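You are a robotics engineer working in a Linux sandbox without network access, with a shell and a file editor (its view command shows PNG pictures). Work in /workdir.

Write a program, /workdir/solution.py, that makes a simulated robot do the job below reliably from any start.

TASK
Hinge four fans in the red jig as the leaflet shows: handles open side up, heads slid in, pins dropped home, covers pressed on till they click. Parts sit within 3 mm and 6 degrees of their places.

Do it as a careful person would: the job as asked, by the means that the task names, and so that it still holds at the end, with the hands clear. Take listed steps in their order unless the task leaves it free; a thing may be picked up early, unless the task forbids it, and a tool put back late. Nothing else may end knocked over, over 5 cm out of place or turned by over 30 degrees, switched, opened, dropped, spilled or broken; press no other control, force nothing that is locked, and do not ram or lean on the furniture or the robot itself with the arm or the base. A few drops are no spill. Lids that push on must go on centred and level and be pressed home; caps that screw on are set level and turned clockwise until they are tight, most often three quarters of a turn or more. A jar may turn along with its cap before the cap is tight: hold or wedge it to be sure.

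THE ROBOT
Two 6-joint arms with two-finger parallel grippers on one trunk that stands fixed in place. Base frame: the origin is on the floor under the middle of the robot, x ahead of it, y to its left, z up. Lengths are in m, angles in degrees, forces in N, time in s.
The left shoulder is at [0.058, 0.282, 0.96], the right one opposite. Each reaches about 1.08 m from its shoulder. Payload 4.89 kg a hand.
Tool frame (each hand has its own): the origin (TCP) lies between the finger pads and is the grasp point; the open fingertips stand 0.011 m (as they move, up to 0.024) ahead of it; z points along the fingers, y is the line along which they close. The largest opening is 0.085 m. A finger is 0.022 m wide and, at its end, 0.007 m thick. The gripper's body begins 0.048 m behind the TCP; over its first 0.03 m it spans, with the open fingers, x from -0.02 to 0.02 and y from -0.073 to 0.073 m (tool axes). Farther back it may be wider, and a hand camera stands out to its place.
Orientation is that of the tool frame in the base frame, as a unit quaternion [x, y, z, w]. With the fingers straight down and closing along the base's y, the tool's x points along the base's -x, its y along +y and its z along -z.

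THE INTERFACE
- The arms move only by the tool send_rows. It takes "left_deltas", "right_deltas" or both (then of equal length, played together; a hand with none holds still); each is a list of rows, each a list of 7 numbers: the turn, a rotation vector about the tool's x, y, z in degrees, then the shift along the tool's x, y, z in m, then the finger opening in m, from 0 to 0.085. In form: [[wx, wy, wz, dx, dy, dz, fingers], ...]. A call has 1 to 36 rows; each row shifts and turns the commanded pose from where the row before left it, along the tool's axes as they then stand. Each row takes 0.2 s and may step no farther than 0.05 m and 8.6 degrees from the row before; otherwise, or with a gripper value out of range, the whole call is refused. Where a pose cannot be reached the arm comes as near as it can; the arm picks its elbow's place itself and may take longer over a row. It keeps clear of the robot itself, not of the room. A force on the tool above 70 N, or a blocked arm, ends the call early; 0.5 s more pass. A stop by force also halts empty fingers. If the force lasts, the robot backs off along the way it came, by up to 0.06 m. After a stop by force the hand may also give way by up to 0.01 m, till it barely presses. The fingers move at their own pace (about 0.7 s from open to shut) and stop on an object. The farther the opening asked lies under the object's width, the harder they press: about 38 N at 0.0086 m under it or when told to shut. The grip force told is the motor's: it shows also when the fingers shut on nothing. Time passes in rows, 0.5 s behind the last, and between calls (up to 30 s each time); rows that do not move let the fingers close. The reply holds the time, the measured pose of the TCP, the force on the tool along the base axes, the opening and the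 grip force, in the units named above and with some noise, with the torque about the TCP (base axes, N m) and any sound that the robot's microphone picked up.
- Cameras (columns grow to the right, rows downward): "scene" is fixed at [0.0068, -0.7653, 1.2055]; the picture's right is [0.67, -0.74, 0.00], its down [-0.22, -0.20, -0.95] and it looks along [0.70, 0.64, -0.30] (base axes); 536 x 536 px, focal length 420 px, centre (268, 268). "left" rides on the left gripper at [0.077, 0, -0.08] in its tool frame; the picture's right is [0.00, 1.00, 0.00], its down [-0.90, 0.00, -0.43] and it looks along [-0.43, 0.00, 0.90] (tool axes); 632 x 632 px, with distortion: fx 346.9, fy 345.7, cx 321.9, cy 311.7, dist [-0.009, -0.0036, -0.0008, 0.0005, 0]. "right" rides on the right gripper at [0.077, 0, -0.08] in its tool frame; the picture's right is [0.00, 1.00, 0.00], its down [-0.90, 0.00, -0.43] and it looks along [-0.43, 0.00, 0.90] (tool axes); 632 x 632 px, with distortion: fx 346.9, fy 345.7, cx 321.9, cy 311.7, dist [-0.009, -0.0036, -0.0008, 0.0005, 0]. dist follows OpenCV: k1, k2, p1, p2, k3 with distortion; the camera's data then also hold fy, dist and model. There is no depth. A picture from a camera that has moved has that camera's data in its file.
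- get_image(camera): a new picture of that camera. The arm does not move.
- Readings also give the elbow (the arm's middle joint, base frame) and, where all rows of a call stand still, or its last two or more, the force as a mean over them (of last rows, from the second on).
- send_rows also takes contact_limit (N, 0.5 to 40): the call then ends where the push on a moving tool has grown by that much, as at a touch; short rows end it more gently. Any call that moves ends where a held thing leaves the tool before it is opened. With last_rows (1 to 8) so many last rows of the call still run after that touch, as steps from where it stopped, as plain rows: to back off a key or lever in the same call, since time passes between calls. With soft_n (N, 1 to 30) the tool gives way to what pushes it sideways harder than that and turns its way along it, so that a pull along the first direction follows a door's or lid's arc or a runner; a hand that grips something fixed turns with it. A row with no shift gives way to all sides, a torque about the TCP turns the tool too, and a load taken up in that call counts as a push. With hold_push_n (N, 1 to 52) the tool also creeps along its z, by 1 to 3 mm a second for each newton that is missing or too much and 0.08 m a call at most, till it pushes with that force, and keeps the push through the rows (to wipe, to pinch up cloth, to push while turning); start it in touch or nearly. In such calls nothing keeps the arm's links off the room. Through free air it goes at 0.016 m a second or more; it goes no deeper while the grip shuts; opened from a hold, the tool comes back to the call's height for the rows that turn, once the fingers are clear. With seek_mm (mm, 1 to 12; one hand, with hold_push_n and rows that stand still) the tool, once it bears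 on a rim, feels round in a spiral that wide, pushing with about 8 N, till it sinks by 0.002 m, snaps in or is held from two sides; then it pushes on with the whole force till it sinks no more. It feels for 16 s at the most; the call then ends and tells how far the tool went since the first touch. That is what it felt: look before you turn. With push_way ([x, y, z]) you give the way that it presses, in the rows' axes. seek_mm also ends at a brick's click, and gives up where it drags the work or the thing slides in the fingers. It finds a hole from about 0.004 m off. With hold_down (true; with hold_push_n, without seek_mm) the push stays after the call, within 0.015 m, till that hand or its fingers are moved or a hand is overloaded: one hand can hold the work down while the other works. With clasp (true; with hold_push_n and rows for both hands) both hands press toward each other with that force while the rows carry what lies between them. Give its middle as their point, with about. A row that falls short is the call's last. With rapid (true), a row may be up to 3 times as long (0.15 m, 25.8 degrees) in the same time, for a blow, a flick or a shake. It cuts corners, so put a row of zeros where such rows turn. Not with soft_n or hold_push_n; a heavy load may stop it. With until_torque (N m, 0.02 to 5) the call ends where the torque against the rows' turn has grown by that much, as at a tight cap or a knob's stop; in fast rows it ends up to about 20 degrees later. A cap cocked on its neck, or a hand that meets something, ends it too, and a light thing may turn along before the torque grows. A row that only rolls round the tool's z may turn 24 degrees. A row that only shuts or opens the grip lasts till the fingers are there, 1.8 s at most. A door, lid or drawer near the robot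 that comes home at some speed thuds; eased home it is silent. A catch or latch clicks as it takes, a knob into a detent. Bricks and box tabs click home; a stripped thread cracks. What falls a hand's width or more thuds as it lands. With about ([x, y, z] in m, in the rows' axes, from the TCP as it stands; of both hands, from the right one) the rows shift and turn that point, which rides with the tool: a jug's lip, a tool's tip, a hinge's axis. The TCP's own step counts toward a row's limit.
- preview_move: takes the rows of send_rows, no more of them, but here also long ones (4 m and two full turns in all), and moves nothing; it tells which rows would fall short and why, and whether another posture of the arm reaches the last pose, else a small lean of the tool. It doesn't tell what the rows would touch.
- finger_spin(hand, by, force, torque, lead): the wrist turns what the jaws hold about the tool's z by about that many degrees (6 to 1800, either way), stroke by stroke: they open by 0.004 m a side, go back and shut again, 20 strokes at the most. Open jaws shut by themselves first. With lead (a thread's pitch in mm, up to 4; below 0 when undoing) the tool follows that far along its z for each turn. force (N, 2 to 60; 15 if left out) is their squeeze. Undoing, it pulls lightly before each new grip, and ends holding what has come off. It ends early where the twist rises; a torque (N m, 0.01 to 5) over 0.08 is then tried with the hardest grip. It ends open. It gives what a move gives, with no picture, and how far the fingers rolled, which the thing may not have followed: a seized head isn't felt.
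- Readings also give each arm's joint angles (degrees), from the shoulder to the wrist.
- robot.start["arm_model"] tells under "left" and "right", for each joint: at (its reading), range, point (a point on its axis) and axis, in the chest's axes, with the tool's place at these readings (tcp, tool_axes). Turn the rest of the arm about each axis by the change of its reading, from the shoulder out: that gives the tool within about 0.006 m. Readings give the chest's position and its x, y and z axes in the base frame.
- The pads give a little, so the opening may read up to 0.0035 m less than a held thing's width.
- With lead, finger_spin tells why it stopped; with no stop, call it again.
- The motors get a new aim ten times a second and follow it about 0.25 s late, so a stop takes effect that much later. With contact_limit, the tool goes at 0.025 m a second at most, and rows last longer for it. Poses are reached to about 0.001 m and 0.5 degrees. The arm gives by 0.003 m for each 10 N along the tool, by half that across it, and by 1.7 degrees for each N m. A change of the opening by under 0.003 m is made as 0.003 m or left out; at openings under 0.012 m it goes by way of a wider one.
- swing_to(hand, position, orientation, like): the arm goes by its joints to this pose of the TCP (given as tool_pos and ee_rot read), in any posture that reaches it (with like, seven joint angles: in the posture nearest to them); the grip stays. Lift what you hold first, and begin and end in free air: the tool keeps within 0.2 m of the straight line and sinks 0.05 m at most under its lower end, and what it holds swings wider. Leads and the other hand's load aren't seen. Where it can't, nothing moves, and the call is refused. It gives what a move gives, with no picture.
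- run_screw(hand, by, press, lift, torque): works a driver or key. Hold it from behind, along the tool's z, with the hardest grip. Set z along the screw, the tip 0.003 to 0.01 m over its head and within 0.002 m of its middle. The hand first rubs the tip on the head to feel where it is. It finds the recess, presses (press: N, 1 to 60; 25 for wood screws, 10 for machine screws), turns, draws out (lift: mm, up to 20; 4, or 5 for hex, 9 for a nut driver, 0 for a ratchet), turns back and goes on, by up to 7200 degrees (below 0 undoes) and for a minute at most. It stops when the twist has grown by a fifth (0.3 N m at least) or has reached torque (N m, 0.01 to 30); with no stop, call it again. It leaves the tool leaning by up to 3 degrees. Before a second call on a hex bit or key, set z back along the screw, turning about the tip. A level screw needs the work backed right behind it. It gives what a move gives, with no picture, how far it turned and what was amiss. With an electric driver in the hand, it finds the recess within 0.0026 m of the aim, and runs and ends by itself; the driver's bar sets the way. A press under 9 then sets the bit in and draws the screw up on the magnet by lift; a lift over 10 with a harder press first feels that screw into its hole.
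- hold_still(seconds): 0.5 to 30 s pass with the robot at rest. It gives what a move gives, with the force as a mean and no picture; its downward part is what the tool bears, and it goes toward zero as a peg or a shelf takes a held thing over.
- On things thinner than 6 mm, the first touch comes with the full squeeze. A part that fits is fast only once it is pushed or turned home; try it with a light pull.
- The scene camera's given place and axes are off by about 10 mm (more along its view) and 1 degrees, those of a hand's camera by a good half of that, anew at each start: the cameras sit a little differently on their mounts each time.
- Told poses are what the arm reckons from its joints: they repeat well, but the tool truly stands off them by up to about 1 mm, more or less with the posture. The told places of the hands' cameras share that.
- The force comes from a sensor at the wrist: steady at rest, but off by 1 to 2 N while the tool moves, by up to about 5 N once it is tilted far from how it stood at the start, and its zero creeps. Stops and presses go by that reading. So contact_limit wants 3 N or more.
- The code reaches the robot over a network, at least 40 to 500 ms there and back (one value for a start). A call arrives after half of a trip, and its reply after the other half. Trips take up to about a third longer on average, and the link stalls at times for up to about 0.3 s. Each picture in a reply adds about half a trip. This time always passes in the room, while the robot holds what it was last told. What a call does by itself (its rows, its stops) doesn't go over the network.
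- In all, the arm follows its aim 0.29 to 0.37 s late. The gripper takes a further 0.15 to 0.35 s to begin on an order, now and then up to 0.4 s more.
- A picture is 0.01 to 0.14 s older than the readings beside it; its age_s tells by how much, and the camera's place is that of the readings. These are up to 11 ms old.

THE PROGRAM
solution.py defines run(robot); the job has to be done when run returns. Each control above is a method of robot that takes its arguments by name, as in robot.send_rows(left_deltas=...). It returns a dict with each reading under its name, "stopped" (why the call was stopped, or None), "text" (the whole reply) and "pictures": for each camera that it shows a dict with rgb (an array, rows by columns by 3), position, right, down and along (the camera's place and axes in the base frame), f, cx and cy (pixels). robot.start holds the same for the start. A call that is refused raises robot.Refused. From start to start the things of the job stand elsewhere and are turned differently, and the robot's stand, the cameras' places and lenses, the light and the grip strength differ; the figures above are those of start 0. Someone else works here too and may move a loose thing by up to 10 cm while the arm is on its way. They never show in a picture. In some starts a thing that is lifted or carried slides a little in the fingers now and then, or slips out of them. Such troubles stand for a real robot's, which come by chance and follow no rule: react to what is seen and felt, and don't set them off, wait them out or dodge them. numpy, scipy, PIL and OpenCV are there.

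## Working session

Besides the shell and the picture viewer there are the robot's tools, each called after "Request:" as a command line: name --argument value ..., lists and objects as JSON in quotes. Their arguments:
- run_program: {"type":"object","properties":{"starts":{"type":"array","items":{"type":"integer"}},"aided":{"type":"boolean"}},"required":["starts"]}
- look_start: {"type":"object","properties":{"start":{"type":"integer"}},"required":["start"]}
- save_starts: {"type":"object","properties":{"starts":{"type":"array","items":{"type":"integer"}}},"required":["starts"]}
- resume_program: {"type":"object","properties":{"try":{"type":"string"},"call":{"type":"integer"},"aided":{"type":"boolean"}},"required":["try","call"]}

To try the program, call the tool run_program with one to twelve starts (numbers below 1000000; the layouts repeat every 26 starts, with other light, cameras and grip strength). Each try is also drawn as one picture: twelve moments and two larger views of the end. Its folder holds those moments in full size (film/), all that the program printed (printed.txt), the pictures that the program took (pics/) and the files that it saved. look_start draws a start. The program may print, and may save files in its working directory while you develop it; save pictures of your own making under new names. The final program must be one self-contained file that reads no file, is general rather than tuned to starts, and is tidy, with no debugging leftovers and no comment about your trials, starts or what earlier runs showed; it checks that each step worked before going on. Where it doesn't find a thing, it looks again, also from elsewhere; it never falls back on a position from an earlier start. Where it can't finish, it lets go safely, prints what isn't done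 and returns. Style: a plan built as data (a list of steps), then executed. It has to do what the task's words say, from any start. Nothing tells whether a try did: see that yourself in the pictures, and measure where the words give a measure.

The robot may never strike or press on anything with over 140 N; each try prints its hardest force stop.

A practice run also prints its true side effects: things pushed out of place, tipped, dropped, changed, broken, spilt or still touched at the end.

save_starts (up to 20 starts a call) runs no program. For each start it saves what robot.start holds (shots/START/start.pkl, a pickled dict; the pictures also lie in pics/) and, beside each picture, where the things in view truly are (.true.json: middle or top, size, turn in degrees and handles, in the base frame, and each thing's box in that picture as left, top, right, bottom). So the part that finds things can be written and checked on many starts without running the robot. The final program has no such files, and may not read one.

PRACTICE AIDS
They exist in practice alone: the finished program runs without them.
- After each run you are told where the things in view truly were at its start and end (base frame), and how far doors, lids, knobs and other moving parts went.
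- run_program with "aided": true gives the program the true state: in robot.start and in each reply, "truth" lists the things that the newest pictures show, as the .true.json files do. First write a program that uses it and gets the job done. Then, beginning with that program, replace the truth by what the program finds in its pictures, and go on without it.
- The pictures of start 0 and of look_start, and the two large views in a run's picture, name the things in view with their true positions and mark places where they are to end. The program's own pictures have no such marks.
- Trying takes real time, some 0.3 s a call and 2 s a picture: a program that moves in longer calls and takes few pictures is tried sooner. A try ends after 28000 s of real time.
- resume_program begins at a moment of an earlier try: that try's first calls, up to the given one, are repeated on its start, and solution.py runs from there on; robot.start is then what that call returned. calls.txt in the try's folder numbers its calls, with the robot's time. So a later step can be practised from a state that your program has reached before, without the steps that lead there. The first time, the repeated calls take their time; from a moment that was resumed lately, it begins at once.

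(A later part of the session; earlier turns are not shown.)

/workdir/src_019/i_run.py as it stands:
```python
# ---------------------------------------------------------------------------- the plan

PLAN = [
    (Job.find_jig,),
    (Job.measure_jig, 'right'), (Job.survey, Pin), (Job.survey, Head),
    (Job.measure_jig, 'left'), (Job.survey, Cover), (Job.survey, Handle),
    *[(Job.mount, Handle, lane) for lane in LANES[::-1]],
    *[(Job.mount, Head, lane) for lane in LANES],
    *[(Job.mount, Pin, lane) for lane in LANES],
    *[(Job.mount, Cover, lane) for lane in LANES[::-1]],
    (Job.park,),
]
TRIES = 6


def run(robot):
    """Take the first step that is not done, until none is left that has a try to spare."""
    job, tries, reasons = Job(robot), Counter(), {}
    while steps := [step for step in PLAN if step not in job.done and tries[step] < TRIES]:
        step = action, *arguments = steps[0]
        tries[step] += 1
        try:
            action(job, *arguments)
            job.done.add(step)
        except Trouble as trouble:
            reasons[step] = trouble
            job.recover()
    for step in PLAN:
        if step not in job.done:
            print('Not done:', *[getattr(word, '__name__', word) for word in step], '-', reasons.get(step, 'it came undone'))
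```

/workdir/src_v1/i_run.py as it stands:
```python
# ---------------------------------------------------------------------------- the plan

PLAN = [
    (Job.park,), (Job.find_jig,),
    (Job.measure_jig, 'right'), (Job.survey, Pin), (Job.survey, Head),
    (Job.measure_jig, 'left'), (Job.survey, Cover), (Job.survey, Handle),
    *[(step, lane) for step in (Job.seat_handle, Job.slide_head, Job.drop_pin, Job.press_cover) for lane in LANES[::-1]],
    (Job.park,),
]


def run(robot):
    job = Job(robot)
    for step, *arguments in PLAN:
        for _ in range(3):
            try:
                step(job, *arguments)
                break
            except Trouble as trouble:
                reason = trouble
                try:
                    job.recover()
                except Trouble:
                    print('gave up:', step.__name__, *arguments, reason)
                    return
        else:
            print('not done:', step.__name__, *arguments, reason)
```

```bash
cd /workdir; cat src/f_find.py src/g_moves.py
```

```text
# ---------------------------------------------------------------------------- finding things

def spot_jig(views):
    """Where the red plate roughly lies, or None."""
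    sheet = Sheet((800, -100, 12), 500, 700, 5.0)
    votes = sum((2 * red - 1) * seen for red, seen in (sheet.laid(view, 'redness') for view in views))
    x, y = np.meshgrid(span(250, sheet.cell), span(250, sheet.cell))
    half = (PLATE.high - PLATE.low) / 2
    edge = np.maximum(np.abs(x) - half[0], np.abs(y) - half[1])
    pattern = np.select([edge < 0, edge < 25], [1, -1]).astype(np.float32)
    tries = [(cv2.minMaxLoc(cv2.filter2D(np.sign(votes), -1, rotated(pattern, yaw))), yaw) for yaw in span(40, 2)]
    (_, best, _, (column, row)), yaw = max(tries, key=lambda t: t[0][1])
    if best < 0.5 * np.abs(pattern).sum():
        return None
    return shift(*sheet.points[row, column, :2]) @ turn(Z, yaw) @ shift(-PLATE.low[0] - half[0])


def fit_jig_roughly(view):
    """The jig in one picture, where it may be a finger's width off the origin."""
    pose = hunt(JIG, ORIGIN, [view], grid(span(18, 3), span(18, 3), span(16, 8), yaw=span(3, 1.5)), 3.0)
    pose = hunt(JIG, pose, [view], grid(span(4, 2), span(3, 1.5), span(6, 3), span(1, 1), span(1, 1), span(1, 0.5)))
    return fit(JIG, pose, [view], (20, 20, 20, 2, 2, 4), (5, 4, 3, 2, 1.5, 1.5))


def calibrate(arm, views):
    """Find how the camera truly sits on the hand, as that which makes the jig stand still in all pictures."""
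    fits = [(view, fit_jig_roughly(view)) for view in views]
    fits = [(view, inverse(view.pose) @ found.pose) for view, found in fits if found.score > 0.8]
    if len(fits) < 4:
        return False

    def misfit(x):
        jig = apply(frame(x[:3], x[3:6]), PLATE.corners)
        gaps = [apply(view.told @ frame(x[6:9], x[9:]) @ seen, PLATE.corners) - jig for view, seen in fits]
        return np.r_[np.ravel(gaps), 0.05 * x[6:], jig[0, 2]]

    x = least_squares(misfit, np.zeros(12), loss='soft_l1', f_scale=0.5).x
    arm.mount_error = frame(x[6:9], x[9:])
    jig = fit(JIG, frame(x[:3], x[3:6]), views, (5, 5, 5, 1, 1, 1), (2, 1.5, 1.5))
    if jig.score > 0.75:
        arm.reckon_from(jig.pose)
    return jig.score > 0.75


def likely_places(kind, views, area, count):
    """Poses, the best first, at which the pictures show something like the kind's marks."""
    x, y, half_x, half_y = area
    cell = 1.0 if kind.size < 30 else 1.5
    sheet = Sheet((x, y, kind.height + kind.face[2]), half_x + kind.size, half_y + kind.size, cell)
    layers = [sheet.laid(view, 'grey') for view in views]
    picture = sum(np.sqrt(grey) * seen for grey, seen in layers) / np.maximum(sum(seen for _, seen in layers), 1)
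    picture = picture.astype(np.float32)
    axis = cell * span(round(kind.size / cell), 1)
    pattern = kind.marks(*np.meshgrid(axis, axis)).astype(np.float32)
    best, best_turn = np.zeros_like(picture), np.zeros_like(picture)
    for yaw in kind.turns:
        turned = rotated(pattern, yaw)
        weights = np.abs(turned) / np.abs(turned).sum()
        mean, square = cv2.filter2D(picture, -1, weights), cv2.filter2D(picture ** 2, -1, weights)
        signed = turned / np.abs(turned).sum() - weights * turned.sum() / np.abs(turned).sum()
        likeness = cv2.filter2D(picture, -1, signed) / np.sqrt(np.maximum(square - mean ** 2, 0) + 1.0)
        best_turn[likeness > best] = yaw
        best = np.maximum(best, likeness)
    best[(np.abs(sheet.points[..., :2] - (x, y)) > (half_x, half_y)).any(-1)] = 0
    places = []
    while len(places) < count and best.max() > 0.3:
        row, column = np.unravel_index(best.argmax(), best.shape)
        places.append(shift(*sheet.points[row, column]) @ turn(Z, best_turn[row, column]) @ shift(*-np.array(kind.face)))
        cv2.circle(best, (int(column), int(row)), int(14 / cell), 0, -1)
    return places


def find_parts(kind, views, area):
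    """The parts of a kind that the pictures show laid out in the area, the surest first."""
    fits = [kind.fitted(pose, views) for pose in likely_places(kind, views, area, 14)]
    parts = []
    for found in sorted(fits, key=lambda found: -found.score):
        beside_jig = PLATE.distance(found.pose[:3, 3] * (1, 1, 0)) > 5
        if found.score > kind.good and beside_jig and all(apart(part.pose, found.pose)[0] > 0.9 * kind.holds[0].width for part in parts):
            parts.append(kind(found.pose))
    return parts


class Cloud:
    """A block of space whose cells tell how much they look like a kind of part, over all pictures that show them."""

    def __init__(self, kind, views, target, masks, solids):
        self.kind, cell = kind, kind.cell
        axes = target[0] + span(64 * cell, cell), target[1] + span(64 * cell, cell), np.arange(-2, 54) * cell
        self.points = np.stack(np.meshgrid(*axes, indexing='ij'), -1)
        total, count = 0.1, 0.5
        for view in views:
            free, pixels = view.free_of(masks), view.project(self.points.reshape(len(self.points), -1, 3))
            total, count = total + sample(view.layer(kind.cue) * free, pixels), count + sample(free, pixels)
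        self.values = (total / count).reshape(self.points.shape[:3])
        for box in solids:
            block = tuple(map(slice, self.index(box.corners.min(0)), self.index(box.corners.max(0)) + 1))
            self.values[block][box.distance(self.points[block].reshape(-1, 3)).reshape(self.values[block].shape) < -1] = 0
        self.values[[0, -1]] = self.values[:, [0, -1]] = self.values[..., -1] = 0.2
        self.skin, self.halo = (np.vstack([box.moved(shift(*-np.array(kind.middle)), out * cell).lattice(step * cell)
                                           for box in kind.shape.solids]) for out, step in ((-0.3, 5.5), (2.6, 8)))
        self.halo = self.halo[room_round((self.halo + kind.middle)[:, None], 0.0, kind.shape.solids) > cell]

    def index(self, points):
        return np.clip(((points - self.points[0, 0, 0]) / self.kind.cell + 0.5).astype(int), 0, np.array(self.values.shape) - 1)

    def worth(self, poses, weight):
        """For each pose of the part's middle: how much it looks like the part on its skin, less that just outside."""
        skin, halo = (self.values[tuple(self.index(apply(poses, points)).T)].mean(0) for points in (self.skin, self.halo))
        return skin - weight * halo

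    def likely_poses(self, rng, count=8, seeds=40000):
        """Random poses, most of them near the ways in which the part rests, each bettered by trial."""
        kind, chances = self.kind, np.maximum(self.values - uniform_filter(self.values, 31), 1e-3).astype(float).ravel() ** 4
        tilts = rng.normal(size=(seeds, 3)) * (1, 1, 0) * rng.choice([0, 10, 40], (seeds, 1))
        poses = frames(np.c_[0 * tilts, tilts]) @ rng.choice(grid(yaw=range(360)), seeds) @ rng.choice(kind.rests, seeds)
        poses[:, :3, 3] = rng.choice(self.points.reshape(-1, 3), seeds, p=chances / chances.sum())
        poses = poses[np.argsort(-self.worth(poses, 0.6))[:300]]
        for size in np.geomspace(6, 1, 150):
            steps = rng.normal(0, size, (len(poses), 6)) * rng.random((len(poses), 6)) ** 2
            tried = poses @ frames(steps * np.repeat([0.6 * kind.cell, 4], 3))
            better = self.worth(tried, 0.25) > self.worth(poses, 0.25)
            poses[better] = tried[better]
        chosen = []
        for pose in poses[np.argsort(-self.worth(poses, 0.6))]:
            gaps = (apart(pose, other) for other in chosen)
            if len(chosen) < count and all(way > 5 * kind.cell or 25 < angle < 155 for way, angle in gaps):
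                chosen.append(pose)
        return [pose @ shift(*-np.array(kind.middle)) for pose in chosen]


def find_stray(part, views, target, known, fixed, rng):
    """The pose of a part of this kind that lies anyhow near the target and is none of those known, or None."""
    kind = type(part)
    boxes = [box for other in known for box in other.boxes()]
    screens = [box.moved(ORIGIN, 0.5) for box in boxes + JIG.screens if box.distance(target) < 200]
    cloud = Cloud(kind, views, target, [box.moved(ORIGIN, 1.5) for box in boxes + BOLTS + SURROUNDINGS[1:]], boxes + fixed)
    guesses = cloud.likely_poses(rng) + [part.pose]
    seats = [other.pose @ kind.seat for other in known if isinstance(other, Handle) and other.lane is not None]
    guesses += [hunt(kind.outline, seat @ perch, views, moves, 1.0) for seat in seats for perch, moves in kind.perches]

    def ranked(poses):
        fits = [fit(kind.outline, pose, views, (8, 8, 8, 15, 15, 15), (6, 4, 3, 2, 1.5, 1.5), screens, levelled(pose, kind.middle))
                for pose in poses]
        others = [other.centre for other in known if isinstance(other, kind)]
        fits = [found for found in fits
                if all(np.linalg.norm(apply(found.pose, kind.middle) - centre) > 3 for centre in others)]
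        return sorted(fits, key=lambda found: -found.merit)

    twins = about(kind.middle, kind.twins)
    fits = ranked([found.pose @ twin for found in ranked(guesses)[:4] for twin in twins])
    return fits[0].pose if fits and fits[0].score > kind.good and fits[0].count > 70 else None
# ---------------------------------------------------------------------------- choosing a carry

BACK_OFF, LIFT = 45.0, 30.0     # the straight way onto a part, and up with it
SEAT, SPOT, MEETING = range(3)  # where a carry ends: in the seat, on a free spot of the bench, at the other hand
DETOUR_COSTS = 0.0, 6.0, 15.0
MEETING_POINT = -20, 220, 165

Take = namedtuple('Take', 'cost arm part start hold')
End = namedtuple('End', 'cost sort pose')


def tightness(spare, room):
    """A cost that grows as reach and room run short, endless where they run out."""
    spare, room = np.maximum(spare, 0), np.maximum(room, 0)
    cost = 1.5 * np.exp(-spare / 15) + 10 * np.exp(-spare / 2) + 3 * np.exp(-room / 2.5) + 10 * np.exp(-room / 0.6)
    return np.where((spare > 0) & (room > 0), cost, np.inf)


def strain(arm, tools, balls, obstacles, most_lean=78):
    """For each tool pose the cost of coming to it along the fingers and of leaving it upwards."""
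    spare, room = np.zeros((2, len(tools)))
    stages = tools, tools @ shift(z=-BACK_OFF), shift(z=LIFT) @ tools
    able = leaning(tools) < most_lean
    spare[able] = np.min([arm.posture(poses[able]).spare for poses in stages], 0)
    able = spare > 0
    for poses in stages[:2]:
        found = arm.clearance(poses[able], balls, obstacles)
        room[able] = found if poses is tools else np.minimum(room[able], found)
        able = room > 0
    return tightness(spare, room) + (leaning(tools) / 35) ** 2 + (1 + tools[:, 0, 0]) / 8


def strains(arm, tools, gaps, obstacles):
    """The same for a table of tool poses with an opening for each column."""
    costs = np.zeros(tools.shape[:2])
    for gap in set(gaps):
        same = gaps == gap
        costs[:, same] = strain(arm, tools[:, same].reshape(-1, 4, 4), hand_balls(gap), obstacles).reshape(len(tools), -1)
    return costs


def tools_at(poses, holds):
    """A table of tool poses, a row for each pose of the part and a column for each hold; and the widths."""
    return np.reshape(poses, (-1, 1, 4, 4)) @ np.array([hold.pose for hold in holds]), np.array([hold.width for hold in holds])


def drop_height(kind, seat, hold):
    """How far above its seat a part has to be let go for the fingertips to stay off the handle."""
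    lowest = apply(seat @ hold.pose, hold.tips)[:, 2].min()
    return max(POCKET_FLOOR + HANDLE_TOP + 1 - lowest, 0) if kind.most_drop else 0.0


@cache
def clashes(hold, kind):
    """While one hand has the part by this hold: the cost of each of the kind's holds for the other."""
    boxes = [box.moved(hold.pose) for play in (0, PLAY) for box in hand_boxes(hold.width + play)]
    facing = np.array([other.pose[:3, 2] @ hold.pose[:3, 2] < 0.25 for other in kind.holds])
    balls, room = np.array([other.sweep for other in kind.holds])[facing], np.zeros(len(facing))
    room[facing] = room_round(balls[..., :3], balls[..., 3], boxes)
    return tightness(np.inf, room - 1)


def ways_to_take(arms, part, obstacles):
    """For each arm and each way to come at the part, the cost of every hold."""
    ways = []
    for start in part.starts():
        tools, widths = tools_at(start.pose, part.holds)
        ways += [(arm, start, strains(arm, tools, widths + start.play, obstacles)[0] + start.dislike) for arm in arms]
        if len(ways) == len(arms) and min(costs.min() for _, _, costs in ways) < 1.5:
            break
    return ways


class Ways:
    """The ways of a kind of part to one seat: straight there, or taken anew from the bench or the other hand."""

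    def __init__(self, arms, kind, seat, obstacles):
        self.arms, self.kind, self.seat, self.obstacles = arms, kind, seat, obstacles
        self.ends, self.tables, self.rest = [], [], {}
        self.allow_more()

    def other(self, arm):
        return self.arms[arm is self.arms[0]]

    def poses(self, sort):
        """The poses of the part at which a carry of this sort may end."""
        kind = self.kind
        if sort == SEAT:
            return self.seat @ grid(yaw=kind.spins)
        if sort == MEETING:
            turns = Rotation.random(1200, random_state=0).as_rotvec(degrees=True)
            return shift(*MEETING_POINT) @ frames(np.c_[0 * turns, turns]) @ shift(*-np.array(kind.middle))
        poses = shift(20, 260) @ grid(span(135, 27), span(216, 27), yaw=range(0, 360, 30)) @ kind.rests[0]
        points = apply(poses, kind.hull)
        room = room_round(points, 0.0, [box for box in self.obstacles if box.corners[:, 2].max() > 1])
        poses = poses[(room > 16) & (points[..., 0].min(1) > BENCH_EDGE + 50)]
        return np.random.default_rng(0).permutation(poses)[:250]

    def table(self, sort, arm, holds):
        """The cost of being there: a row for each end of this sort, a column for each hold."""
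        kind, (tools, widths) = self.kind, tools_at(self.ends[sort], holds)
        if sort == SPOT:
            return strains(arm, tools, widths + PLAY, self.obstacles)
        if sort == SEAT:
            drops = np.array([drop_height(kind, self.seat, hold) for hold in holds])
            lifts = np.array([shift(z=drop + 3 * (drop > 0)) for drop in drops])
            costs = [strains(arm, move @ tools, widths + PLAY, self.obstacles) for move in (lifts, kind.entry)]
            return np.max(costs, 0) + np.abs(kind.spins)[:, None] / 50 + np.maximum(drops - kind.most_drop, 0) ** 2 / 2 + np.where(drops > 1.3 * kind.most_drop, np.inf, 0)
        # At a meeting each arm keeps to its own side.
        costs, facing = np.full(tools.shape[:2], np.inf), -arm.side * tools[..., 1, 2] > 0.45
        body = hand_balls(OPEN)[hand_balls(OPEN)[:, 3] > 20]
        middle = Box((-900, 0, 0), (900, -arm.side * 900, 900), shift(y=MEETING_POINT[1] - arm.side * 50))
        costs[facing] = strain(arm, tools[facing], body, self.obstacles + [UNSEEN, middle], 100) / 3
        return costs

    def onward(self, sort, arm, holds):
        """The cost of all that follows, for the same rows and columns."""
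        if sort == SEAT:
            return 0.0
        if sort == SPOT:
            anew = np.hstack([self.tables[sort][each] + self.rest[each] for each in self.arms])
            return anew.min(1, keepdims=True) + DETOUR_COSTS[sort]
        anew = self.tables[sort][self.other(arm)] + self.rest[self.other(arm)]
        return np.stack([(anew + clashes(hold, self.kind)).min(1) for hold in holds], 1) + DETOUR_COSTS[sort]

    def allow_more(self):
        """Reckon with one more sort of end, and find anew what each hold costs from its grip to the seat."""
        sort, holds = len(self.ends), self.kind.holds
        self.ends.append(self.poses(sort))
        self.tables.append({arm: self.table(sort, arm, holds) for arm in self.arms})
        for _ in range(sort + 1):
            totals = {arm: np.vstack([tables[arm] + self.onward(k, arm, holds) for k, tables in enumerate(self.tables)])
                      for arm in self.arms}
            self.rest = {arm: totals[arm].min(0) + [hold.dislike for hold in holds] for arm in self.arms}

    def cheapest(self, choices):
        """The best of the choices, with more sorts of end allowed as long as they may pay. None if all are endless."""
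        best = min(choices(), key=lambda choice: choice.cost)
        if len(self.ends) <= MEETING and best.cost > DETOUR_COSTS[len(self.ends)] * 1.3 + 4:
            self.allow_more()
            return self.cheapest(choices)
        return best if best.cost < np.inf else None

    def best_take(self, parts, obstacles):
        """Which of the parts to take next, and how. The nearest goes first, so that none is carried over another."""
        nearest = min(apart(part.pose, self.seat)[0] for part in parts)
        ways = [(part, arm, start, costs + (apart(part.pose, self.seat)[0] - nearest) / 80) for part in parts
                for arm, start, costs in ways_to_take(self.arms, part, obstacles) if costs.min() < np.inf]

        def choices():
            for part, arm, start, costs in ways:
                totals = costs + self.rest[arm]
                yield Take(totals.min(), arm, part, start, part.holds[totals.argmin()])

        return self.cheapest(choices) if ways else None

    def best_end(self, arm):
        """Where to bring the part as the arm now holds it."""
        def choices():
            for sort, poses in enumerate(self.ends):
                totals = (self.table(sort, arm, [arm.hold]) + self.onward(sort, arm, [arm.hold]))[:, 0]
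                yield End(totals.min(), sort, poses[totals.argmin()])

        return self.cheapest(choices)

    def best_handover(self, giver):
        """How the other hand best takes the part that the giver holds out."""
        arm, part = self.other(giver), giver.load
        nearest = np.abs(self.ends[MEETING] - part.pose)[:, :3, :3].sum((1, 2)).argmin()
        totals = self.tables[MEETING][arm][nearest] + self.rest[arm] + clashes(giver.hold, self.kind)
        if totals.min() < np.inf:
            return Take(totals.min(), arm, part, Start(part.pose, PLAY, 0.0), part.holds[totals.argmin()])
        return None
```

```bash
cd /workdir; cat src/h_job.py src/i_run.py
```

```text
# ---------------------------------------------------------------------------- the job

JIG_VIEWS = (300, 0, 0), (270, 0, 30), (260, 45, 10), (250, -40, -12), (260, -45, 30), (250, -90, 5), (250, -130, 10)
SURVEY_VIEWS = (0.15, -0.25, 0, 5), (-0.15, 0.25, 0, -10), (0.5, 0, -30, 15), (-0.5, 0, 30, -15), (0, 0.9, 0, 0), (0, -0.9, 0, 0)
SEARCH_VIEWS = (0, -20), (0, 15), (70, 8), (-70, 8), (140, 0), (-140, 0), (35, -5), (-35, -5)


class Job:
    """What is known of the bench, and the steps that the arms can take there."""

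    def __init__(self, robot):
        self.arms = self.right, self.left = Arm(robot, 'right'), Arm(robot, 'left')
        self.fixed, self.parts, self.done = [], [], set()
        self.random = np.random.default_rng(0)

    def part_boxes(self, margin=0.0, but=None):
        return [box for part in self.parts if part is not but and not part.lost for box in part.boxes(margin)]

    def things(self, but=None):
        """What lies on the bench."""
        return self.fixed + self.part_boxes(but=but or self.right.load or self.left.load)

    def obstacles(self, arm):
        """What an arm has to keep clear of."""
        others = [box for other in self.arms if other is not arm for box in other.boxes()]
        return self.fixed + self.part_boxes(but=arm.load) + others

    def loose(self, kind):
        return [part for part in self.parts if isinstance(part, kind) and part.lane is None and not part.lost]

    def mounted(self, kind, lane):
        return next((part for part in self.parts if isinstance(part, kind) and part.lane == lane), None)

    def seat(self, kind, lane):
        """Where the part of this kind belongs in the lane."""
        if not all(self.mounted(earlier, lane) for earlier in KINDS[:KINDS.index(kind)]):
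            raise Trouble('the lane is not ready for it')
        return shift(0, lane, POCKET_FLOOR) if kind is Handle else self.mounted(Handle, lane).pose @ kind.seat

    def lose(self, part, reason):
        """Note that a part is not where it was thought to be. Gives the trouble to raise."""
        self.done -= {step for step in self.done if step[1:] == (type(part), part.lane)}
        part.lane, part.lost, part.searches = None, True, 0
        return Trouble(f'the {part.name} {reason}')

    def make_way(self, arm):
        for other in self.arms:
            if other is not arm and other.load is None and not sits(other.pose, other.home, 20, 20):
                other.travel(other.home, self.obstacles(other))

    def go(self, arm, goal, detours=()):
        """Take one arm to the goal, with the other out of its way."""
        self.make_way(arm)
        arm.travel(goal, self.obstacles(arm), detours)
        if arm.load is not None:
            self.check_grip(arm)

    # ------------------------------------------------------------------------ looking round

    def look_from(self, arm, pose):
        """A list of the picture from this pose; empty if there is no room for the hand there."""
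        self.make_way(arm)
        arm.gap, obstacles = OPEN, self.obstacles(arm)
        if arm.clearance(pose[None], arm.bulk(), obstacles + [UNSEEN])[0] < ROOM or not arm.route(pose, obstacles):
            return []
        self.go(arm, pose)
        return [arm.look()]

    def park(self):
        for arm in self.arms:
            arm.travel(arm.home, self.things())

    def find_jig(self):
        views = []
        for x, y in ((620, -170), (640, -400), (640, 60), (500, -170)):
            views += self.look_from(self.right, shift(x, y, 360) @ pointing())
            jig = spot_jig(views)
            if jig is not None:
                for arm in self.arms:
                    arm.reckon_from(jig)
                self.fixed = SURROUNDINGS + JIG.solids + BOLTS
                return
        raise Trouble('the jig is not to be seen')

    def measure_jig(self, name):
        arm, views = getattr(self, name), []
        arm.look()
        for nearer in (0, 30):
            for distance, yaw, tilt in JIG_VIEWS:
                target = np.array([20, arm.side * 50, 10])
                views += self.look_from(arm, arm.viewpoint(target, distance - nearer, arm.side * yaw, tilt))
            if calibrate(arm, views):
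                return
        raise Trouble(f'the {name} camera does not show the jig well')

    def arm_over(self, y):
        return self.left if y > LANES[0] + 60 else self.right

    def survey(self, kind):
        """Find the parts of a kind where they are laid out, from more places and farther afield while some lack."""
        x, y, half_x, half_y = kind.supply
        arm, views, found = self.arm_over(y), [], []
        for count, (dx, dy, yaw, tilt) in enumerate(SURVEY_VIEWS):
            target = np.array([x + dx * half_x, y + dy * half_y, kind.height])
            views += self.look_from(arm, arm.viewpoint(target, kind.distance, yaw, tilt))
            if len(views) >= 2:
                wider = 100 * (count > 2)
                found = find_parts(kind, views, (x, y, half_x + wider, half_y + wider))[:len(LANES)]
                if len(found) == len(LANES):
                    break
        self.fixed = self.fixed + [box.moved(part.pose) for part in found for box in kind.stand]
        missing = [kind(shift(x, y, kind.height)) for _ in LANES[len(found):]]
        self.parts += found + missing
        for part in missing:
            self.lose(part, 'is not with the others')

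    def see(self, part, *views, slack=None, screens=()):
        """Bring the part's pose up to date from pictures in which it is expected."""
        found = part.fitted(part.pose, views, self.part_boxes(0.5, part) + JIG.screens + list(screens), slack)
        if found.score > 0.8 * part.good:
            part.pose = found.pose
        elif found.count >= 20 * len(views):
            raise self.lose(part, 'is not where it was')

    def see_seated(self, part, lane, *views):
        self.see(part, *views, slack=part.seated_slack)
        if not part.sits_in(self.seat(type(part), lane)):
            raise self.lose(part, 'does not lie in its seat')

    def look_round(self, target, distance):
        """Look at a place from several sides: note which parts are gone from there, and find those that are lost."""
        arm, views = self.arm_over(target[1]), []
        for yaw, tilt in SEARCH_VIEWS:
            if len(views) < 5:
                views += self.look_from(arm, arm.viewpoint(target, distance, yaw, tilt))
        if len(views) < 3:
            return
        nearest_first = sorted(self.parts, key=lambda part: np.linalg.norm(part.centre - target))
        for part in nearest_first:
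            if not part.lost and np.linalg.norm(part.centre - target) < 0.55 * distance:
                with suppress(Trouble):
                    if part.lane is None:
                        self.see(part, *views)
                    elif not self.mounted(Pin, part.lane):
                        self.see_seated(part, part.lane, *views)
        for kind in KINDS * 2:
            for part in [part for part in nearest_first if part.lost and isinstance(part, kind)]:
                known = [other for other in self.parts if not other.lost]
                pose = find_stray(part, views, target, known, self.fixed, self.random)
                if pose is None:
                    break
                part.pose, part.lost, part.astray = part.plainest(pose), False, True

    def search(self, part):
        """Look for a lost part round the place where it was last known, then farther and farther off."""
        step, last = 100 * part.cell, part.centre[:2]
        places = product(np.arange(BENCH_EDGE + step / 2, 230, step), span(500, step))
        part.searches += 1
        for x, y in [last] + sorted(places, key=lambda place: np.linalg.norm(place - last)):
            if part.lost:
                self.look_round(np.array([max(x, BENCH_EDGE + 50), y, 15]), part.distance)

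    def find_lost(self, kind):
        """Search for every part that is lost, and once more for one of this kind if no other is left."""
        for part in self.parts * 2:
            if part.lost and part.searches < 1 + (isinstance(part, kind) and not self.loose(kind)):
                self.search(part)

    # ------------------------------------------------------------------------ handling

    def back_off(self, arm, opening, distance=BACK_OFF):
        """Open the fingers and draw them back."""
        arm.load = None
        arm.set_fingers(opening)
        arm.slide(arm.drawn_in(arm.aim @ shift(z=-distance)), rest=2)

    def let_go(self, arm, distance=BACK_OFF):
        if arm.load.most_drop:
            arm.set_fingers(arm.hold.width + 2)
        self.back_off(arm, arm.hold.width + PLAY, distance)

    def grip(self, take, giver=None):
        """Come to the part, see it once more, and shut the fingers on it."""
        arm, part, hold, planned = take.arm, take.part, take.hold, take.part.pose
        arm.gap = opening = hold.width + take.start.play
        self.go(arm, take.start.pose @ hold.pose @ shift(z=-BACK_OFF - 20 * bool(giver)))
        if giver is None:
            self.see(part, arm.look())
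        else:
            self.see(part, arm.look(), slack=(2, 2, 2, 1, 1, 1), screens=giver.boxes())
        if not sits(part.pose, planned, 5, 8):
            raise Trouble(f'the {part.name} has moved')
        tool = part.pose @ inverse(planned) @ take.start.pose @ hold.pose
        if arm.slide(tool @ shift(z=-28)) and arm.slide(tool, step=5, rest=1, contact_limit=8):
            arm.set_fingers(hold.width - 9)
            if arm.has_grip() and arm.width < opening - min(take.start.play - 1.5, 6):
                arm.load, arm.hold, arm.taken_at = part, hold, tool
                return
        self.back_off(arm, opening)
        raise self.lose(part, 'did not come between the fingers')

    def check_grip(self, arm):
        arm.load.pose = arm.pose @ inverse(arm.hold.pose)
        if not arm.has_grip():
            raise Trouble(f'the {arm.load.name} has slipped out of the fingers')

    def take(self, take, seat):
        """Grip the part, lift it and see how it sits in the fingers."""
        arm, part = take.arm, take.part
        self.grip(take)
        lean = twist(inverse(part.pose) @ take.start.pose)[3]
        if sits(part.pose, seat, 22, 20):
            arm.slide(shift(part.entry[0, 3]) @ arm.aim, step=4, contact_limit=8)
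        if not arm.slide(shift(z=LIFT) @ arm.aim, step=10, rest=2):
            raise Trouble(f'the {part.name} did not come up with the hand')
        self.measure_load(arm, arm.look(), lean)

    def measure_load(self, arm, view, lean=0.0):
        """Find how the part now sits between the pads. It may have slid down; taken with a lean, it may be askew."""
        self.check_grip(arm)
        part, closing = arm.load, view.tool[:3, 1]
        ahead = unit(np.cross(closing, Z))
        pads = view.tool @ shift(z=fingertip(arm.width) - 8)
        pads[:3, :3] = np.column_stack([ahead, closing, np.cross(ahead, closing)])
        aside, pitch = part.creep
        slack = [aside, 0.5, 4, 1.5, pitch, 1]
        moves = grid(span(aside, aside), z=np.arange(-part.holds[0].width - 8, 4, 1.5), pitch=span(3 * pitch, 0.6 * pitch))
        if abs(lean) > 3:
            slack[1], slack[3] = 2, 5
            moves = grid(span(3, 3), span(4, 1), span(6, 2), span(abs(lean), abs(lean) / 10), span(4, 4))
        pivot = inverse(part.pose) @ pads
        guesses = part.pose, hunt(part.shape, part.pose, [view], pivot @ moves @ inverse(pivot))
        fits = [fit(part.shape, guess, [view], slack, (5, 3, 2, 1.5, 1.5), pivot=inverse(guess) @ pads) for guess in guesses]
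        found = fits[int(fits[1].score * fits[1].count > 1.12 * fits[0].score * fits[0].count)]
        if found.score < 0.5:
            raise Trouble(f'the {part.name} is not to be seen in the fingers')
        arm.hold, part.pose = Hold(inverse(found.pose) @ view.tool, arm.hold.width), found.pose

    def carry(self, arm, pose, detours=()):
        """Bring the load to the pose and see how it is then held. Gives the picture."""
        self.go(arm, pose @ arm.hold.pose, [np.array(detour) @ arm.hold.pose for detour in detours])
        view = arm.look()
        self.measure_load(arm, view)
        return view

    def ease(self, arm, pose, force=6.0):
        """Move the load gently to the pose, or until it touches. Gives the way that is left."""
        way = unit((pose - arm.load.pose)[:3, 3])
        arm.slide(pose @ arm.hold.pose, step=4, rest=1, contact_limit=force)
        self.check_grip(arm)
        return (pose - arm.load.pose)[:3, 3] @ way

    def set_down(self, arm, pose):
        self.carry(arm, shift(z=14) @ pose)
        self.ease(arm, shift(z=-1.5) @ pose)
        arm.load.pose = pose
        self.let_go(arm)

    def hand_over(self, giver, pose, ways):
        self.carry(giver, pose)
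        take = ways.best_handover(giver)
        if take is None:
            raise Trouble(f'the other hand cannot get at the {giver.load.name}')
        self.grip(take, giver)
        self.let_go(giver, BACK_OFF + 25)
        self.measure_load(take.arm, take.arm.look())
        return take.arm

    def press(self, point, force, start):
        """Press down on a point with the shut fingertips, from start above it. Gives the arm and the height reached."""
        tips = holds([shift(*point) @ turn(Z, yaw) for yaw in (0, 40, -40)], 0.0, [0.01], (0, 8, 16, 24))
        tools = np.array([hold.pose @ shift(np.sign(leaning(hold.pose).round()) * 3) for hold in tips[::2]])
        costs = np.array([strain(arm, shift(z=start) @ tools, hand_balls(0), self.things())
                          + 2 * sits(arm.pose, arm.home, 20, 20) for arm in self.arms])
        row, column = np.unravel_index(costs.argmin(), costs.shape)
        arm, tool = self.arms[row], tools[column]
        arm.gap, arm.heard = 0.0, ''
        self.go(arm, shift(z=start) @ tool)
        arm.slide(shift(z=-3) @ tool, step=3, contact_limit=4)
        arm.play([], rest=10, hold_push_n=force, push_way=list(map(float, -tool[2, :3])))
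        height = arm.pose[2, 3] - tool[2, 3]
        arm.slide(shift(z=30) @ arm.aim, rest=2)
        return arm, height

    def put_down(self, arm):
        """Lower the load as it is held, where it was taken or on the nearest free place, and let it go."""
        if np.linalg.norm((arm.pose - arm.taken_at)[:2, 3]) > 10:
            balls, here = arm.bulk(), arm.aim.copy()
            here[:2, 3] = 0
            lowest = (apply(here, balls[:, :3])[:, 2] - balls[:, 3]).min()
            tools = grid(np.arange(-100, 160, 20), span(480, 20), [14 - lowest]) @ here
            costs = strain(arm, tools, balls + (0, 0, 0, 8), self.things(), 120)
            costs += np.linalg.norm((tools - arm.aim)[:, :2, 3], axis=1) / 100
            if costs.min() < np.inf and arm.route(tools[costs.argmin()], self.obstacles(arm)):
                arm.play(arm.route(tools[costs.argmin()], self.obstacles(arm)), rest=2)
        if arm.has_grip():
            arm.slide(shift(z=-LIFT - 10) @ arm.aim, step=4, rest=1, contact_limit=5)

    def recover(self):
        """After a step that failed: free the hands. What they held has to be found again."""
        for arm in self.arms:
            if arm.load is not None:
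                if arm.has_grip():
                    self.put_down(arm)
                arm.load.pose = arm.pose @ inverse(arm.hold.pose)
                self.lose(arm.load, 'was let go')
                self.let_go(arm)

    # ------------------------------------------------------------------------ mounting a part

    def insert(self, arm, seat):
        """Move the load along its legs into the seat. If it jams, take it out again and give False."""
        part, passed = arm.load, [arm.aim]
        drop = drop_height(part, seat, arm.hold)
        for leg in part.legs:
            offset = shift(z=max(drop - leg.offset[2, 3], 0) if drop else 0) @ leg.offset
            if self.ease(arm, offset @ seat, leg.force) > leg.short:
                for pose in passed[::-1]:
                    arm.slide(pose, step=6, rest=1)
                self.check_grip(arm)
                return False
            passed.append(arm.aim)
        return True

    def seat_load(self, arm, end, lane):
        """Hold the part before its seat, measure both in one picture, put it in and let it go."""
        part, handle = arm.load, self.mounted(Handle, lane)
        spin = inverse(self.seat(type(part), lane)) @ end
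        for nudge in part.nudges:
            view = self.carry(arm, part.entry @ end, part.detours(part.entry @ end))
            if handle is None:
                seen = fit(JIG, ORIGIN, [view], (1, 1, 0.5, 0.1, 0.1, 0.2), (3, 2, 1.5), self.part_boxes(1.0)).pose
            else:
                seen = ORIGIN
                self.see(handle, view)
            seat = seen @ self.seat(type(part), lane)
            if self.insert(arm, shift(*nudge) @ seat @ spin):
                self.let_go(arm)
                part.pose = seat
                return
        raise Trouble(f'the {part.name} does not go in')

    def choose(self, kind, seat):
        """Which part to take for the seat, one that is astray first, and its ways there."""
        loose = self.loose(kind)
        for stray in [part for part in loose if part.astray] + [None] * any(not part.astray for part in loose):
            ways = Ways(self.arms, kind, seat, self.things(stray))
            take = ways.best_take([stray] if stray else [part for part in loose if not part.astray], self.things())
            if take:
                return ways, take
        raise Trouble(f'no loose {kind.name} is within reach')

    def bring(self, kind, lane):
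        """Get a loose part into its seat, taking it anew on the way if need be. Gives the part and the arm."""
        seat = self.seat(kind, lane)
        for _ in range(5):
            ways, take = self.choose(kind, seat)
            self.take(take, seat)
            arm, end = take.arm, ways.best_end(take.arm)
            for _ in range(2):
                if end and end.sort == MEETING:
                    arm = self.hand_over(arm, end.pose, ways)
                    end = ways.best_end(arm)
            if not end or end.sort == MEETING:
                raise Trouble(f'the {kind.name} cannot be brought to the lane as it is held')
            if end.sort == SEAT:
                self.seat_load(arm, end.pose, lane)
                return take.part, arm
            self.set_down(arm, end.pose)
        raise Trouble(f'no {kind.name} gets to the lane')

    def mount(self, kind, lane):
        """Bring a part of the kind into its seat in the lane, unless one has fallen there, and see that it lies well."""
        self.find_lost(kind)
        seat = self.seat(kind, lane)
        part = next((part for part in self.loose(kind) if part.sits_in(seat)), None)
        if part is None:
            part, arm = self.bring(kind, lane)
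            if kind is not Pin:
                view = arm.look()
                if kind is not Handle:
                    self.see(self.mounted(Handle, lane), view)
                self.see_seated(part, lane, view)
        part.lane, part.astray = lane, False

    def press_home(self, kind, lane):
        """Press a pin until it is flush, or a cover until it clicks."""
        part, seat = self.mounted(kind, lane), self.seat(kind, lane)
        if part is None:
            raise Trouble(f'no {kind.name} lies in the lane')
        for force in kind.forces:
            arm, height = self.press(seat[:3, 3], force, kind.press_from)
            if kind is Pin:
                view = arm.look()
                self.see(self.mounted(Handle, lane), view)
                home = height < 1.5 and Pin.shows_flush(view, self.seat(kind, lane))
            else:
                home = 'snap' in arm.heard or 'click' in arm.heard
            if home:
                part.pose = seat
                return
        raise self.lose(part, 'does not go home')


# ---------------------------------------------------------------------------- the plan

LOOKING = [
    (Job.find_jig,),
    (Job.measure_jig, 'right'), (Job.survey, Pin), (Job.survey, Head),
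    (Job.measure_jig, 'left'), (Job.survey, Cover), (Job.survey, Handle),
]
MOUNTING = [
    *[(Job.mount, Handle, lane) for lane in LANES[::-1]],
    *[(Job.mount, Head, lane) for lane in LANES],
    *[(action, Pin, lane) for lane in LANES for action in (Job.mount, Job.press_home)],
    *[(action, Cover, lane) for lane in LANES[::-1] for action in (Job.mount, Job.press_home)],
]
PLAN = LOOKING + MOUNTING + [(Job.park,)]
TRIES = 6


def run(robot):
    """Take the first step that is not done and has a try to spare, until none is left. Mount nothing unseen."""
    job, tries, reasons = Job(robot), Counter(), {}
    while steps := [step for step in PLAN if step not in job.done and tries[step] < TRIES
                    and (step not in MOUNTING or job.done >= set(LOOKING))]:
        step = action, *arguments = steps[0]
        tries[step] += 1
        try:
            action(job, *arguments)
            job.done.add(step)
        except (Trouble, robot.Refused) as trouble:
            reasons[step] = trouble
            job.recover()
    for step in PLAN:
        if step not in job.done:
            print('Not done:', *[getattr(word, '__name__', word) for word in step], '-', reasons.get(step, 'not reached'))
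```

```bash
cd /workdir; cat src/dev_common.py src/dev_drop.py dev/ed.py dev/sm.sh dev/show.py; ls runs
```

```text
import pickle, builtins, time, traceback, functools
np.set_printoptions(precision=2, suppress=True, linewidth=200)
_log = open('out.txt', 'w'); _calls = [0]; _views = []; _fits = []; _searches = []
_t = [0]
def say(*a): builtins.print(f'[{_calls[0]} {_t[0]:.0f}]', *a, file=_log, flush=True)
_look = Arm.look
def _logged(self):
    v = _look(self); _calls[0] += 1; v.n = len(_views); v.meta = dict(told=v.told, arm=self.name, gap=self.width, focal=v.focal, centre=v.centre, lens=v.lens, mount=self.mount, mount_error=self.mount_error, call=_calls[0], origin=self.origin)
    _views.append(v.meta); return v
Arm.look = _logged
_read = Arm.read
def _read2(self, reply):
    _read(self, reply)
    if reply is not self.robot.start: _calls[0] += 1
    _t[0] = reply['t']
    h = [l for l in reply['text'].splitlines() if l.startswith('heard')]
    if reply['stopped'] or h: say('   ', self.name, 'STOP' if reply['stopped'] else '', (reply['stopped'] or '').replace('the force on the tool changed by as much as was asked; the commanded pose now lies on the row\'s line, as far along as the tool got','touch').replace('; the commanded pose is now the measured one',''), *h, 'at', self.pose[:3,3], 'F', self.force, 'w', round(self.width,1))
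Arm.read = _read2
_fit = fit
def _name(shape): return next((k.name for k in KINDS if k.shape is shape), 'jig')
def fit(shape, pose, views, *a, **k):
    f = _fit(shape, pose, views, *a, **k)
    if len(views) == 1 and hasattr(views[0], 'n'): _fits.append((views[0].n, _name(shape), f.pose, f.score, f.count))
    return f
def _wrap(cls, name, show):
    old = getattr(cls, name)
    @functools.wraps(old)
    def new(*a, **k):
        pre = show(a, None, None)
        r = old(*a, **k)
        show(a, r, pre if pre is not None else True)
        return r
    setattr(cls, name, new)
def _eul(p): return np.r_[p[:3,3], Rotation.from_matrix(p[:3,:3]).as_euler('xyz', degrees=True)].round(1)
def _s_see(a, r, pre):
    if pre is None: return a[1].pose
    f = _last[0]
    if len(a) == 3: say(f'  see {a[1].name} v{a[2].n}', _eul(a[1].pose), 'd', twist(inverse(pre) @ a[1].pose), 'sc', round(f.score, 2), f.count)
_last = [None]
def _hook_fitted(k):
    old = k.fitted
    def new(*a, **kw): _last[0] = old(*a, **kw); return _last[0]
    return staticmethod(new)
_hooks = {k: _hook_fitted(k) for k in KINDS}
for _k in KINDS: _k.fitted = _hooks[_k]
def _s_lose(a, r, pre):
    if pre is None: say('  LOSE', a[1].name, a[1].lane, _eul(a[1].pose), a[2], _last[0] and (round(float(_last[0].score), 2), int(_last[0].count)))
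_find = find_stray
def find_stray(part, views, target, known, fixed, rng):
    r = _find(part, views, target, known, fixed, rng)
    _searches.append(dict(kind=part.name, pose=part.pose, target=target, first=views[0].n, last=views[-1].n + 1, found=r, parts=[(p.name, p.pose, p.lane) for p in known], fixed=[(b.low, b.high, b.pose, b.radius) for b in fixed]))
    say('  FOUND' if r is not None else '  no', part.name, f'v{views[0].n}-{views[-1].n}', target.round(), '' if r is None else _eul(part.plainest(r)))
    return r
def _s_load(a, r, pre):
    if pre is None: return a[1].hold.pose
    say(f'  load {a[1].load.name} v{a[2].n} d', twist(pre @ inverse(a[1].hold.pose)), 'sc', [round(float(f[3]), 2) for f in _fits[-2:]], 'w', round(a[1].width, 1))
def _s_grip(a, r, pre):
    t = a[1]
    if pre is None: say(f' grip {t.part.name} {t.arm.name} cost {t.cost:.1f} at', _eul(t.part.pose), 'start', round(t.start.dislike, 1), t.start.play, 'hold', t.part.holds.index(t.hold), round(t.hold.dislike, 1), 'lean', round(leaning(t.start.pose @ t.hold.pose)))
def _s_ease(a, r, pre):
    if pre is not None: say('  ease left', round(r, 2), twist(inverse(a[2]) @ a[1].load.pose)[:3], 'F', a[1].force)
def _s_press(a, r, pre):
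    if pre is not None: say('  press', a[2], 'N: height over seat', np.round(r[1], 2))
def _s_end(a, r, pre):
    if pre is not None and (r is None or r.sort): say('  END', r and (['seat', 'spot', 'meeting'][r.sort], round(r.cost, 1)), r and _eul(r.pose))
def _s_survey(a, r, pre):
    if pre is not None: say('survey', a[1].name, [tuple(np.round(_eul(p.pose)[[0,1,2,5]]).astype(int).tolist()) for p in a[0].loose(a[1])])
def _s_search(a, r, pre):
    if pre is None: say('SEARCH', a[1].name, _eul(a[1].pose), 'from v', len(_views))
def _s_named(name):
    def show(a, r, pre):
        if pre is None: say(' ', name.upper())
    return show
for _c, _n, _f in ((Job,'see',_s_see),(Job,'measure_load',_s_load),(Job,'grip',_s_grip),(Job,'ease',_s_ease),(Job,'press',_s_press),(Ways,'best_end',_s_end),(Job,'survey',_s_survey),(Job,'search',_s_search),(Job,'lose',_s_lose)): _wrap(_c, _n, _f)
for _n in ('put_down', 'drag', 'hand_over'):
    if hasattr(Job, _n): _wrap(Job, _n, _s_named(_n))
def _step(name):
    f = getattr(Job, name)
    @functools.wraps(f)
    def g(job, *a):
        say('STEP', name, *[getattr(x, 'name', x) for x in a]); _jobs[:] = [job]
        try: return f(job, *a)
        except Trouble as e: say('TROUBLE', e); raise
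    setattr(Job, name, g)
_jobs = []
for _n in {s[0].__name__ for s in PLAN}: _step(_n)
PLAN, LOOKING, MOUNTING = ([(getattr(Job, s[0].__name__),) + tuple(s[1:]) for s in p] for p in (PLAN, LOOKING, MOUNTING))
_run = run
def run(robot):
    try: _run(robot)
    except Exception: say(traceback.format_exc()); raise
    finally:
        for a in _jobs[0].arms: say(a.name, 'jig', twist(inverse(a.origin)), 'mount', twist(a.mount_error))
        say('RESULT', sum(s in _jobs[0].done for s in PLAN), 'of', len(PLAN))
        pickle.dump(dict(views=_views, fits=_fits, searches=_searches), open('views.pkl', 'wb'))


class _Dropper:
    def __init__(self, arm, robot, rng, todo): self.arm, self.robot, self.rng, self.todo = arm, robot, rng, todo
    def __getattr__(self, name): return getattr(self.robot, name)
    def send_rows(self, **k):
        arm, key = self.arm, self.arm.name + '_deltas'
        rows = k[key]
        if arm.load is not None and 'contact_limit' not in k and arm.has_grip() and self.todo.get(arm.load.name) and rows[0][6] * 1000 < arm.hold.width - 4:
            moving = [i for i, r in enumerate(rows) if np.abs(r[3:6]).max() > 0.004]
            left = self.todo[arm.load.name]
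            if left[0] < len(moving):
                i = max(moving[left.pop(0)] - 1, 0); gap = rows[0][6]
                rows = (rows + [[0.0] * 6 + [gap]] * 4)[:min(i + 4, 36)]
                rows = rows[:i] + [r[:6] + [float(arm.width + 2.5) / 1000] for r in rows[i:]]
                self.robot.send_rows(**{key: rows}); _calls[0] += 1
                if True:
                    reply = self.robot.send_rows(**{key: [[0.0] * 6 + [gap]] * 3})
                say('EMULATED DROP', arm.load.name)
                return dict(reply, stopped='the held thing left the tool')
            left[0] -= len(moving)
        return self.robot.send_rows(**k)
_init = Job.__init__
def _init2(self, robot):
    _init(self, robot)
    rng = np.random.default_rng(int(np.asarray(robot.start['pictures']['scene']['rgb']).astype(np.int64).sum()) + _SALT)
    todo = {name: [int(v) for v in rng.integers(0, total // _DROPS.get(name, 1), _DROPS.get(name, 0))] for name, total in (('handle', 150), ('head', 95), ('pin', 75), ('cover', 150))}
    for arm in self.arms: arm.robot = _Dropper(arm, robot, rng, todo)
Job.__init__ = _init2
_SALT = 1
_DROPS = dict(handle=1, head=1, pin=1, cover=1)
def sub(f,a,b,n=1):
    s=open(f'/workdir/src/{f}').read(); assert a in s,(f,a); open(f'/workdir/src/{f}','w').write(s.replace(a,b,n))
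def cut(f,a,b,new):
    s=open(f'/workdir/src/{f}').read(); i=s.index(a); j=s.index(b,i) if b else len(s); open(f'/workdir/src/{f}','w').write(s[:i]+new+s[j:])
#!/bin/bash
# sm.sh run-prefix: the eventful lines of each run
for r in /workdir/runs/$1*; do echo "== ${r##*/} $(tail -1 $r/out.txt)"; grep -E "TROUBLE|LOSE|FOUND|  no |END|HAND_|PUT_|DRAG|EMUL|Error|force on the tool rose|blocked" $r/out.txt | grep -v "not ready" | sed 's/  */ /g' | cut -c1-${W:-140} | head -${N:-30}; done
from off import *
# show.py run ncols size [-p] [-cCROP] views...
V=load(sys.argv[1]); plain='-p' in sys.argv; crop=next((int(a[2:]) for a in sys.argv if a.startswith('-c')),None)
ns=[int(a) for a in sys.argv[4:] if not a.startswith(('-p','-c'))]
mosaic([draw(V[n],[] if plain else best(V[n]),s=3 if crop else 2,crop=crop) for n in ns],int(sys.argv[2]),int(sys.argv[3]))
002_start1
004_start0
005_start0
006_start0
007_start0
008_start0
009_start0
009_start5
010_start1
010_start10
010_start11
010_start12
010_start13
010_start2
010_start3
010_start4
010_start6
010_start7
010_start8
010_start9
011_start0
012_start0
013_start0
014_start0
015_start2
016_start1
016_start2
017_start14
017_start15
017_start16
017_start17
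017_start18
017_start19
017_start20
017_start21
017_start22
017_start23
017_start24
017_start25
018_start24
019_start0
019_start3
019_start4
019_start6
019_start7
019_start8
020_start1
020_start14
020_start15
020_start2
021_start0
021_start3
021_start4
021_start5
```

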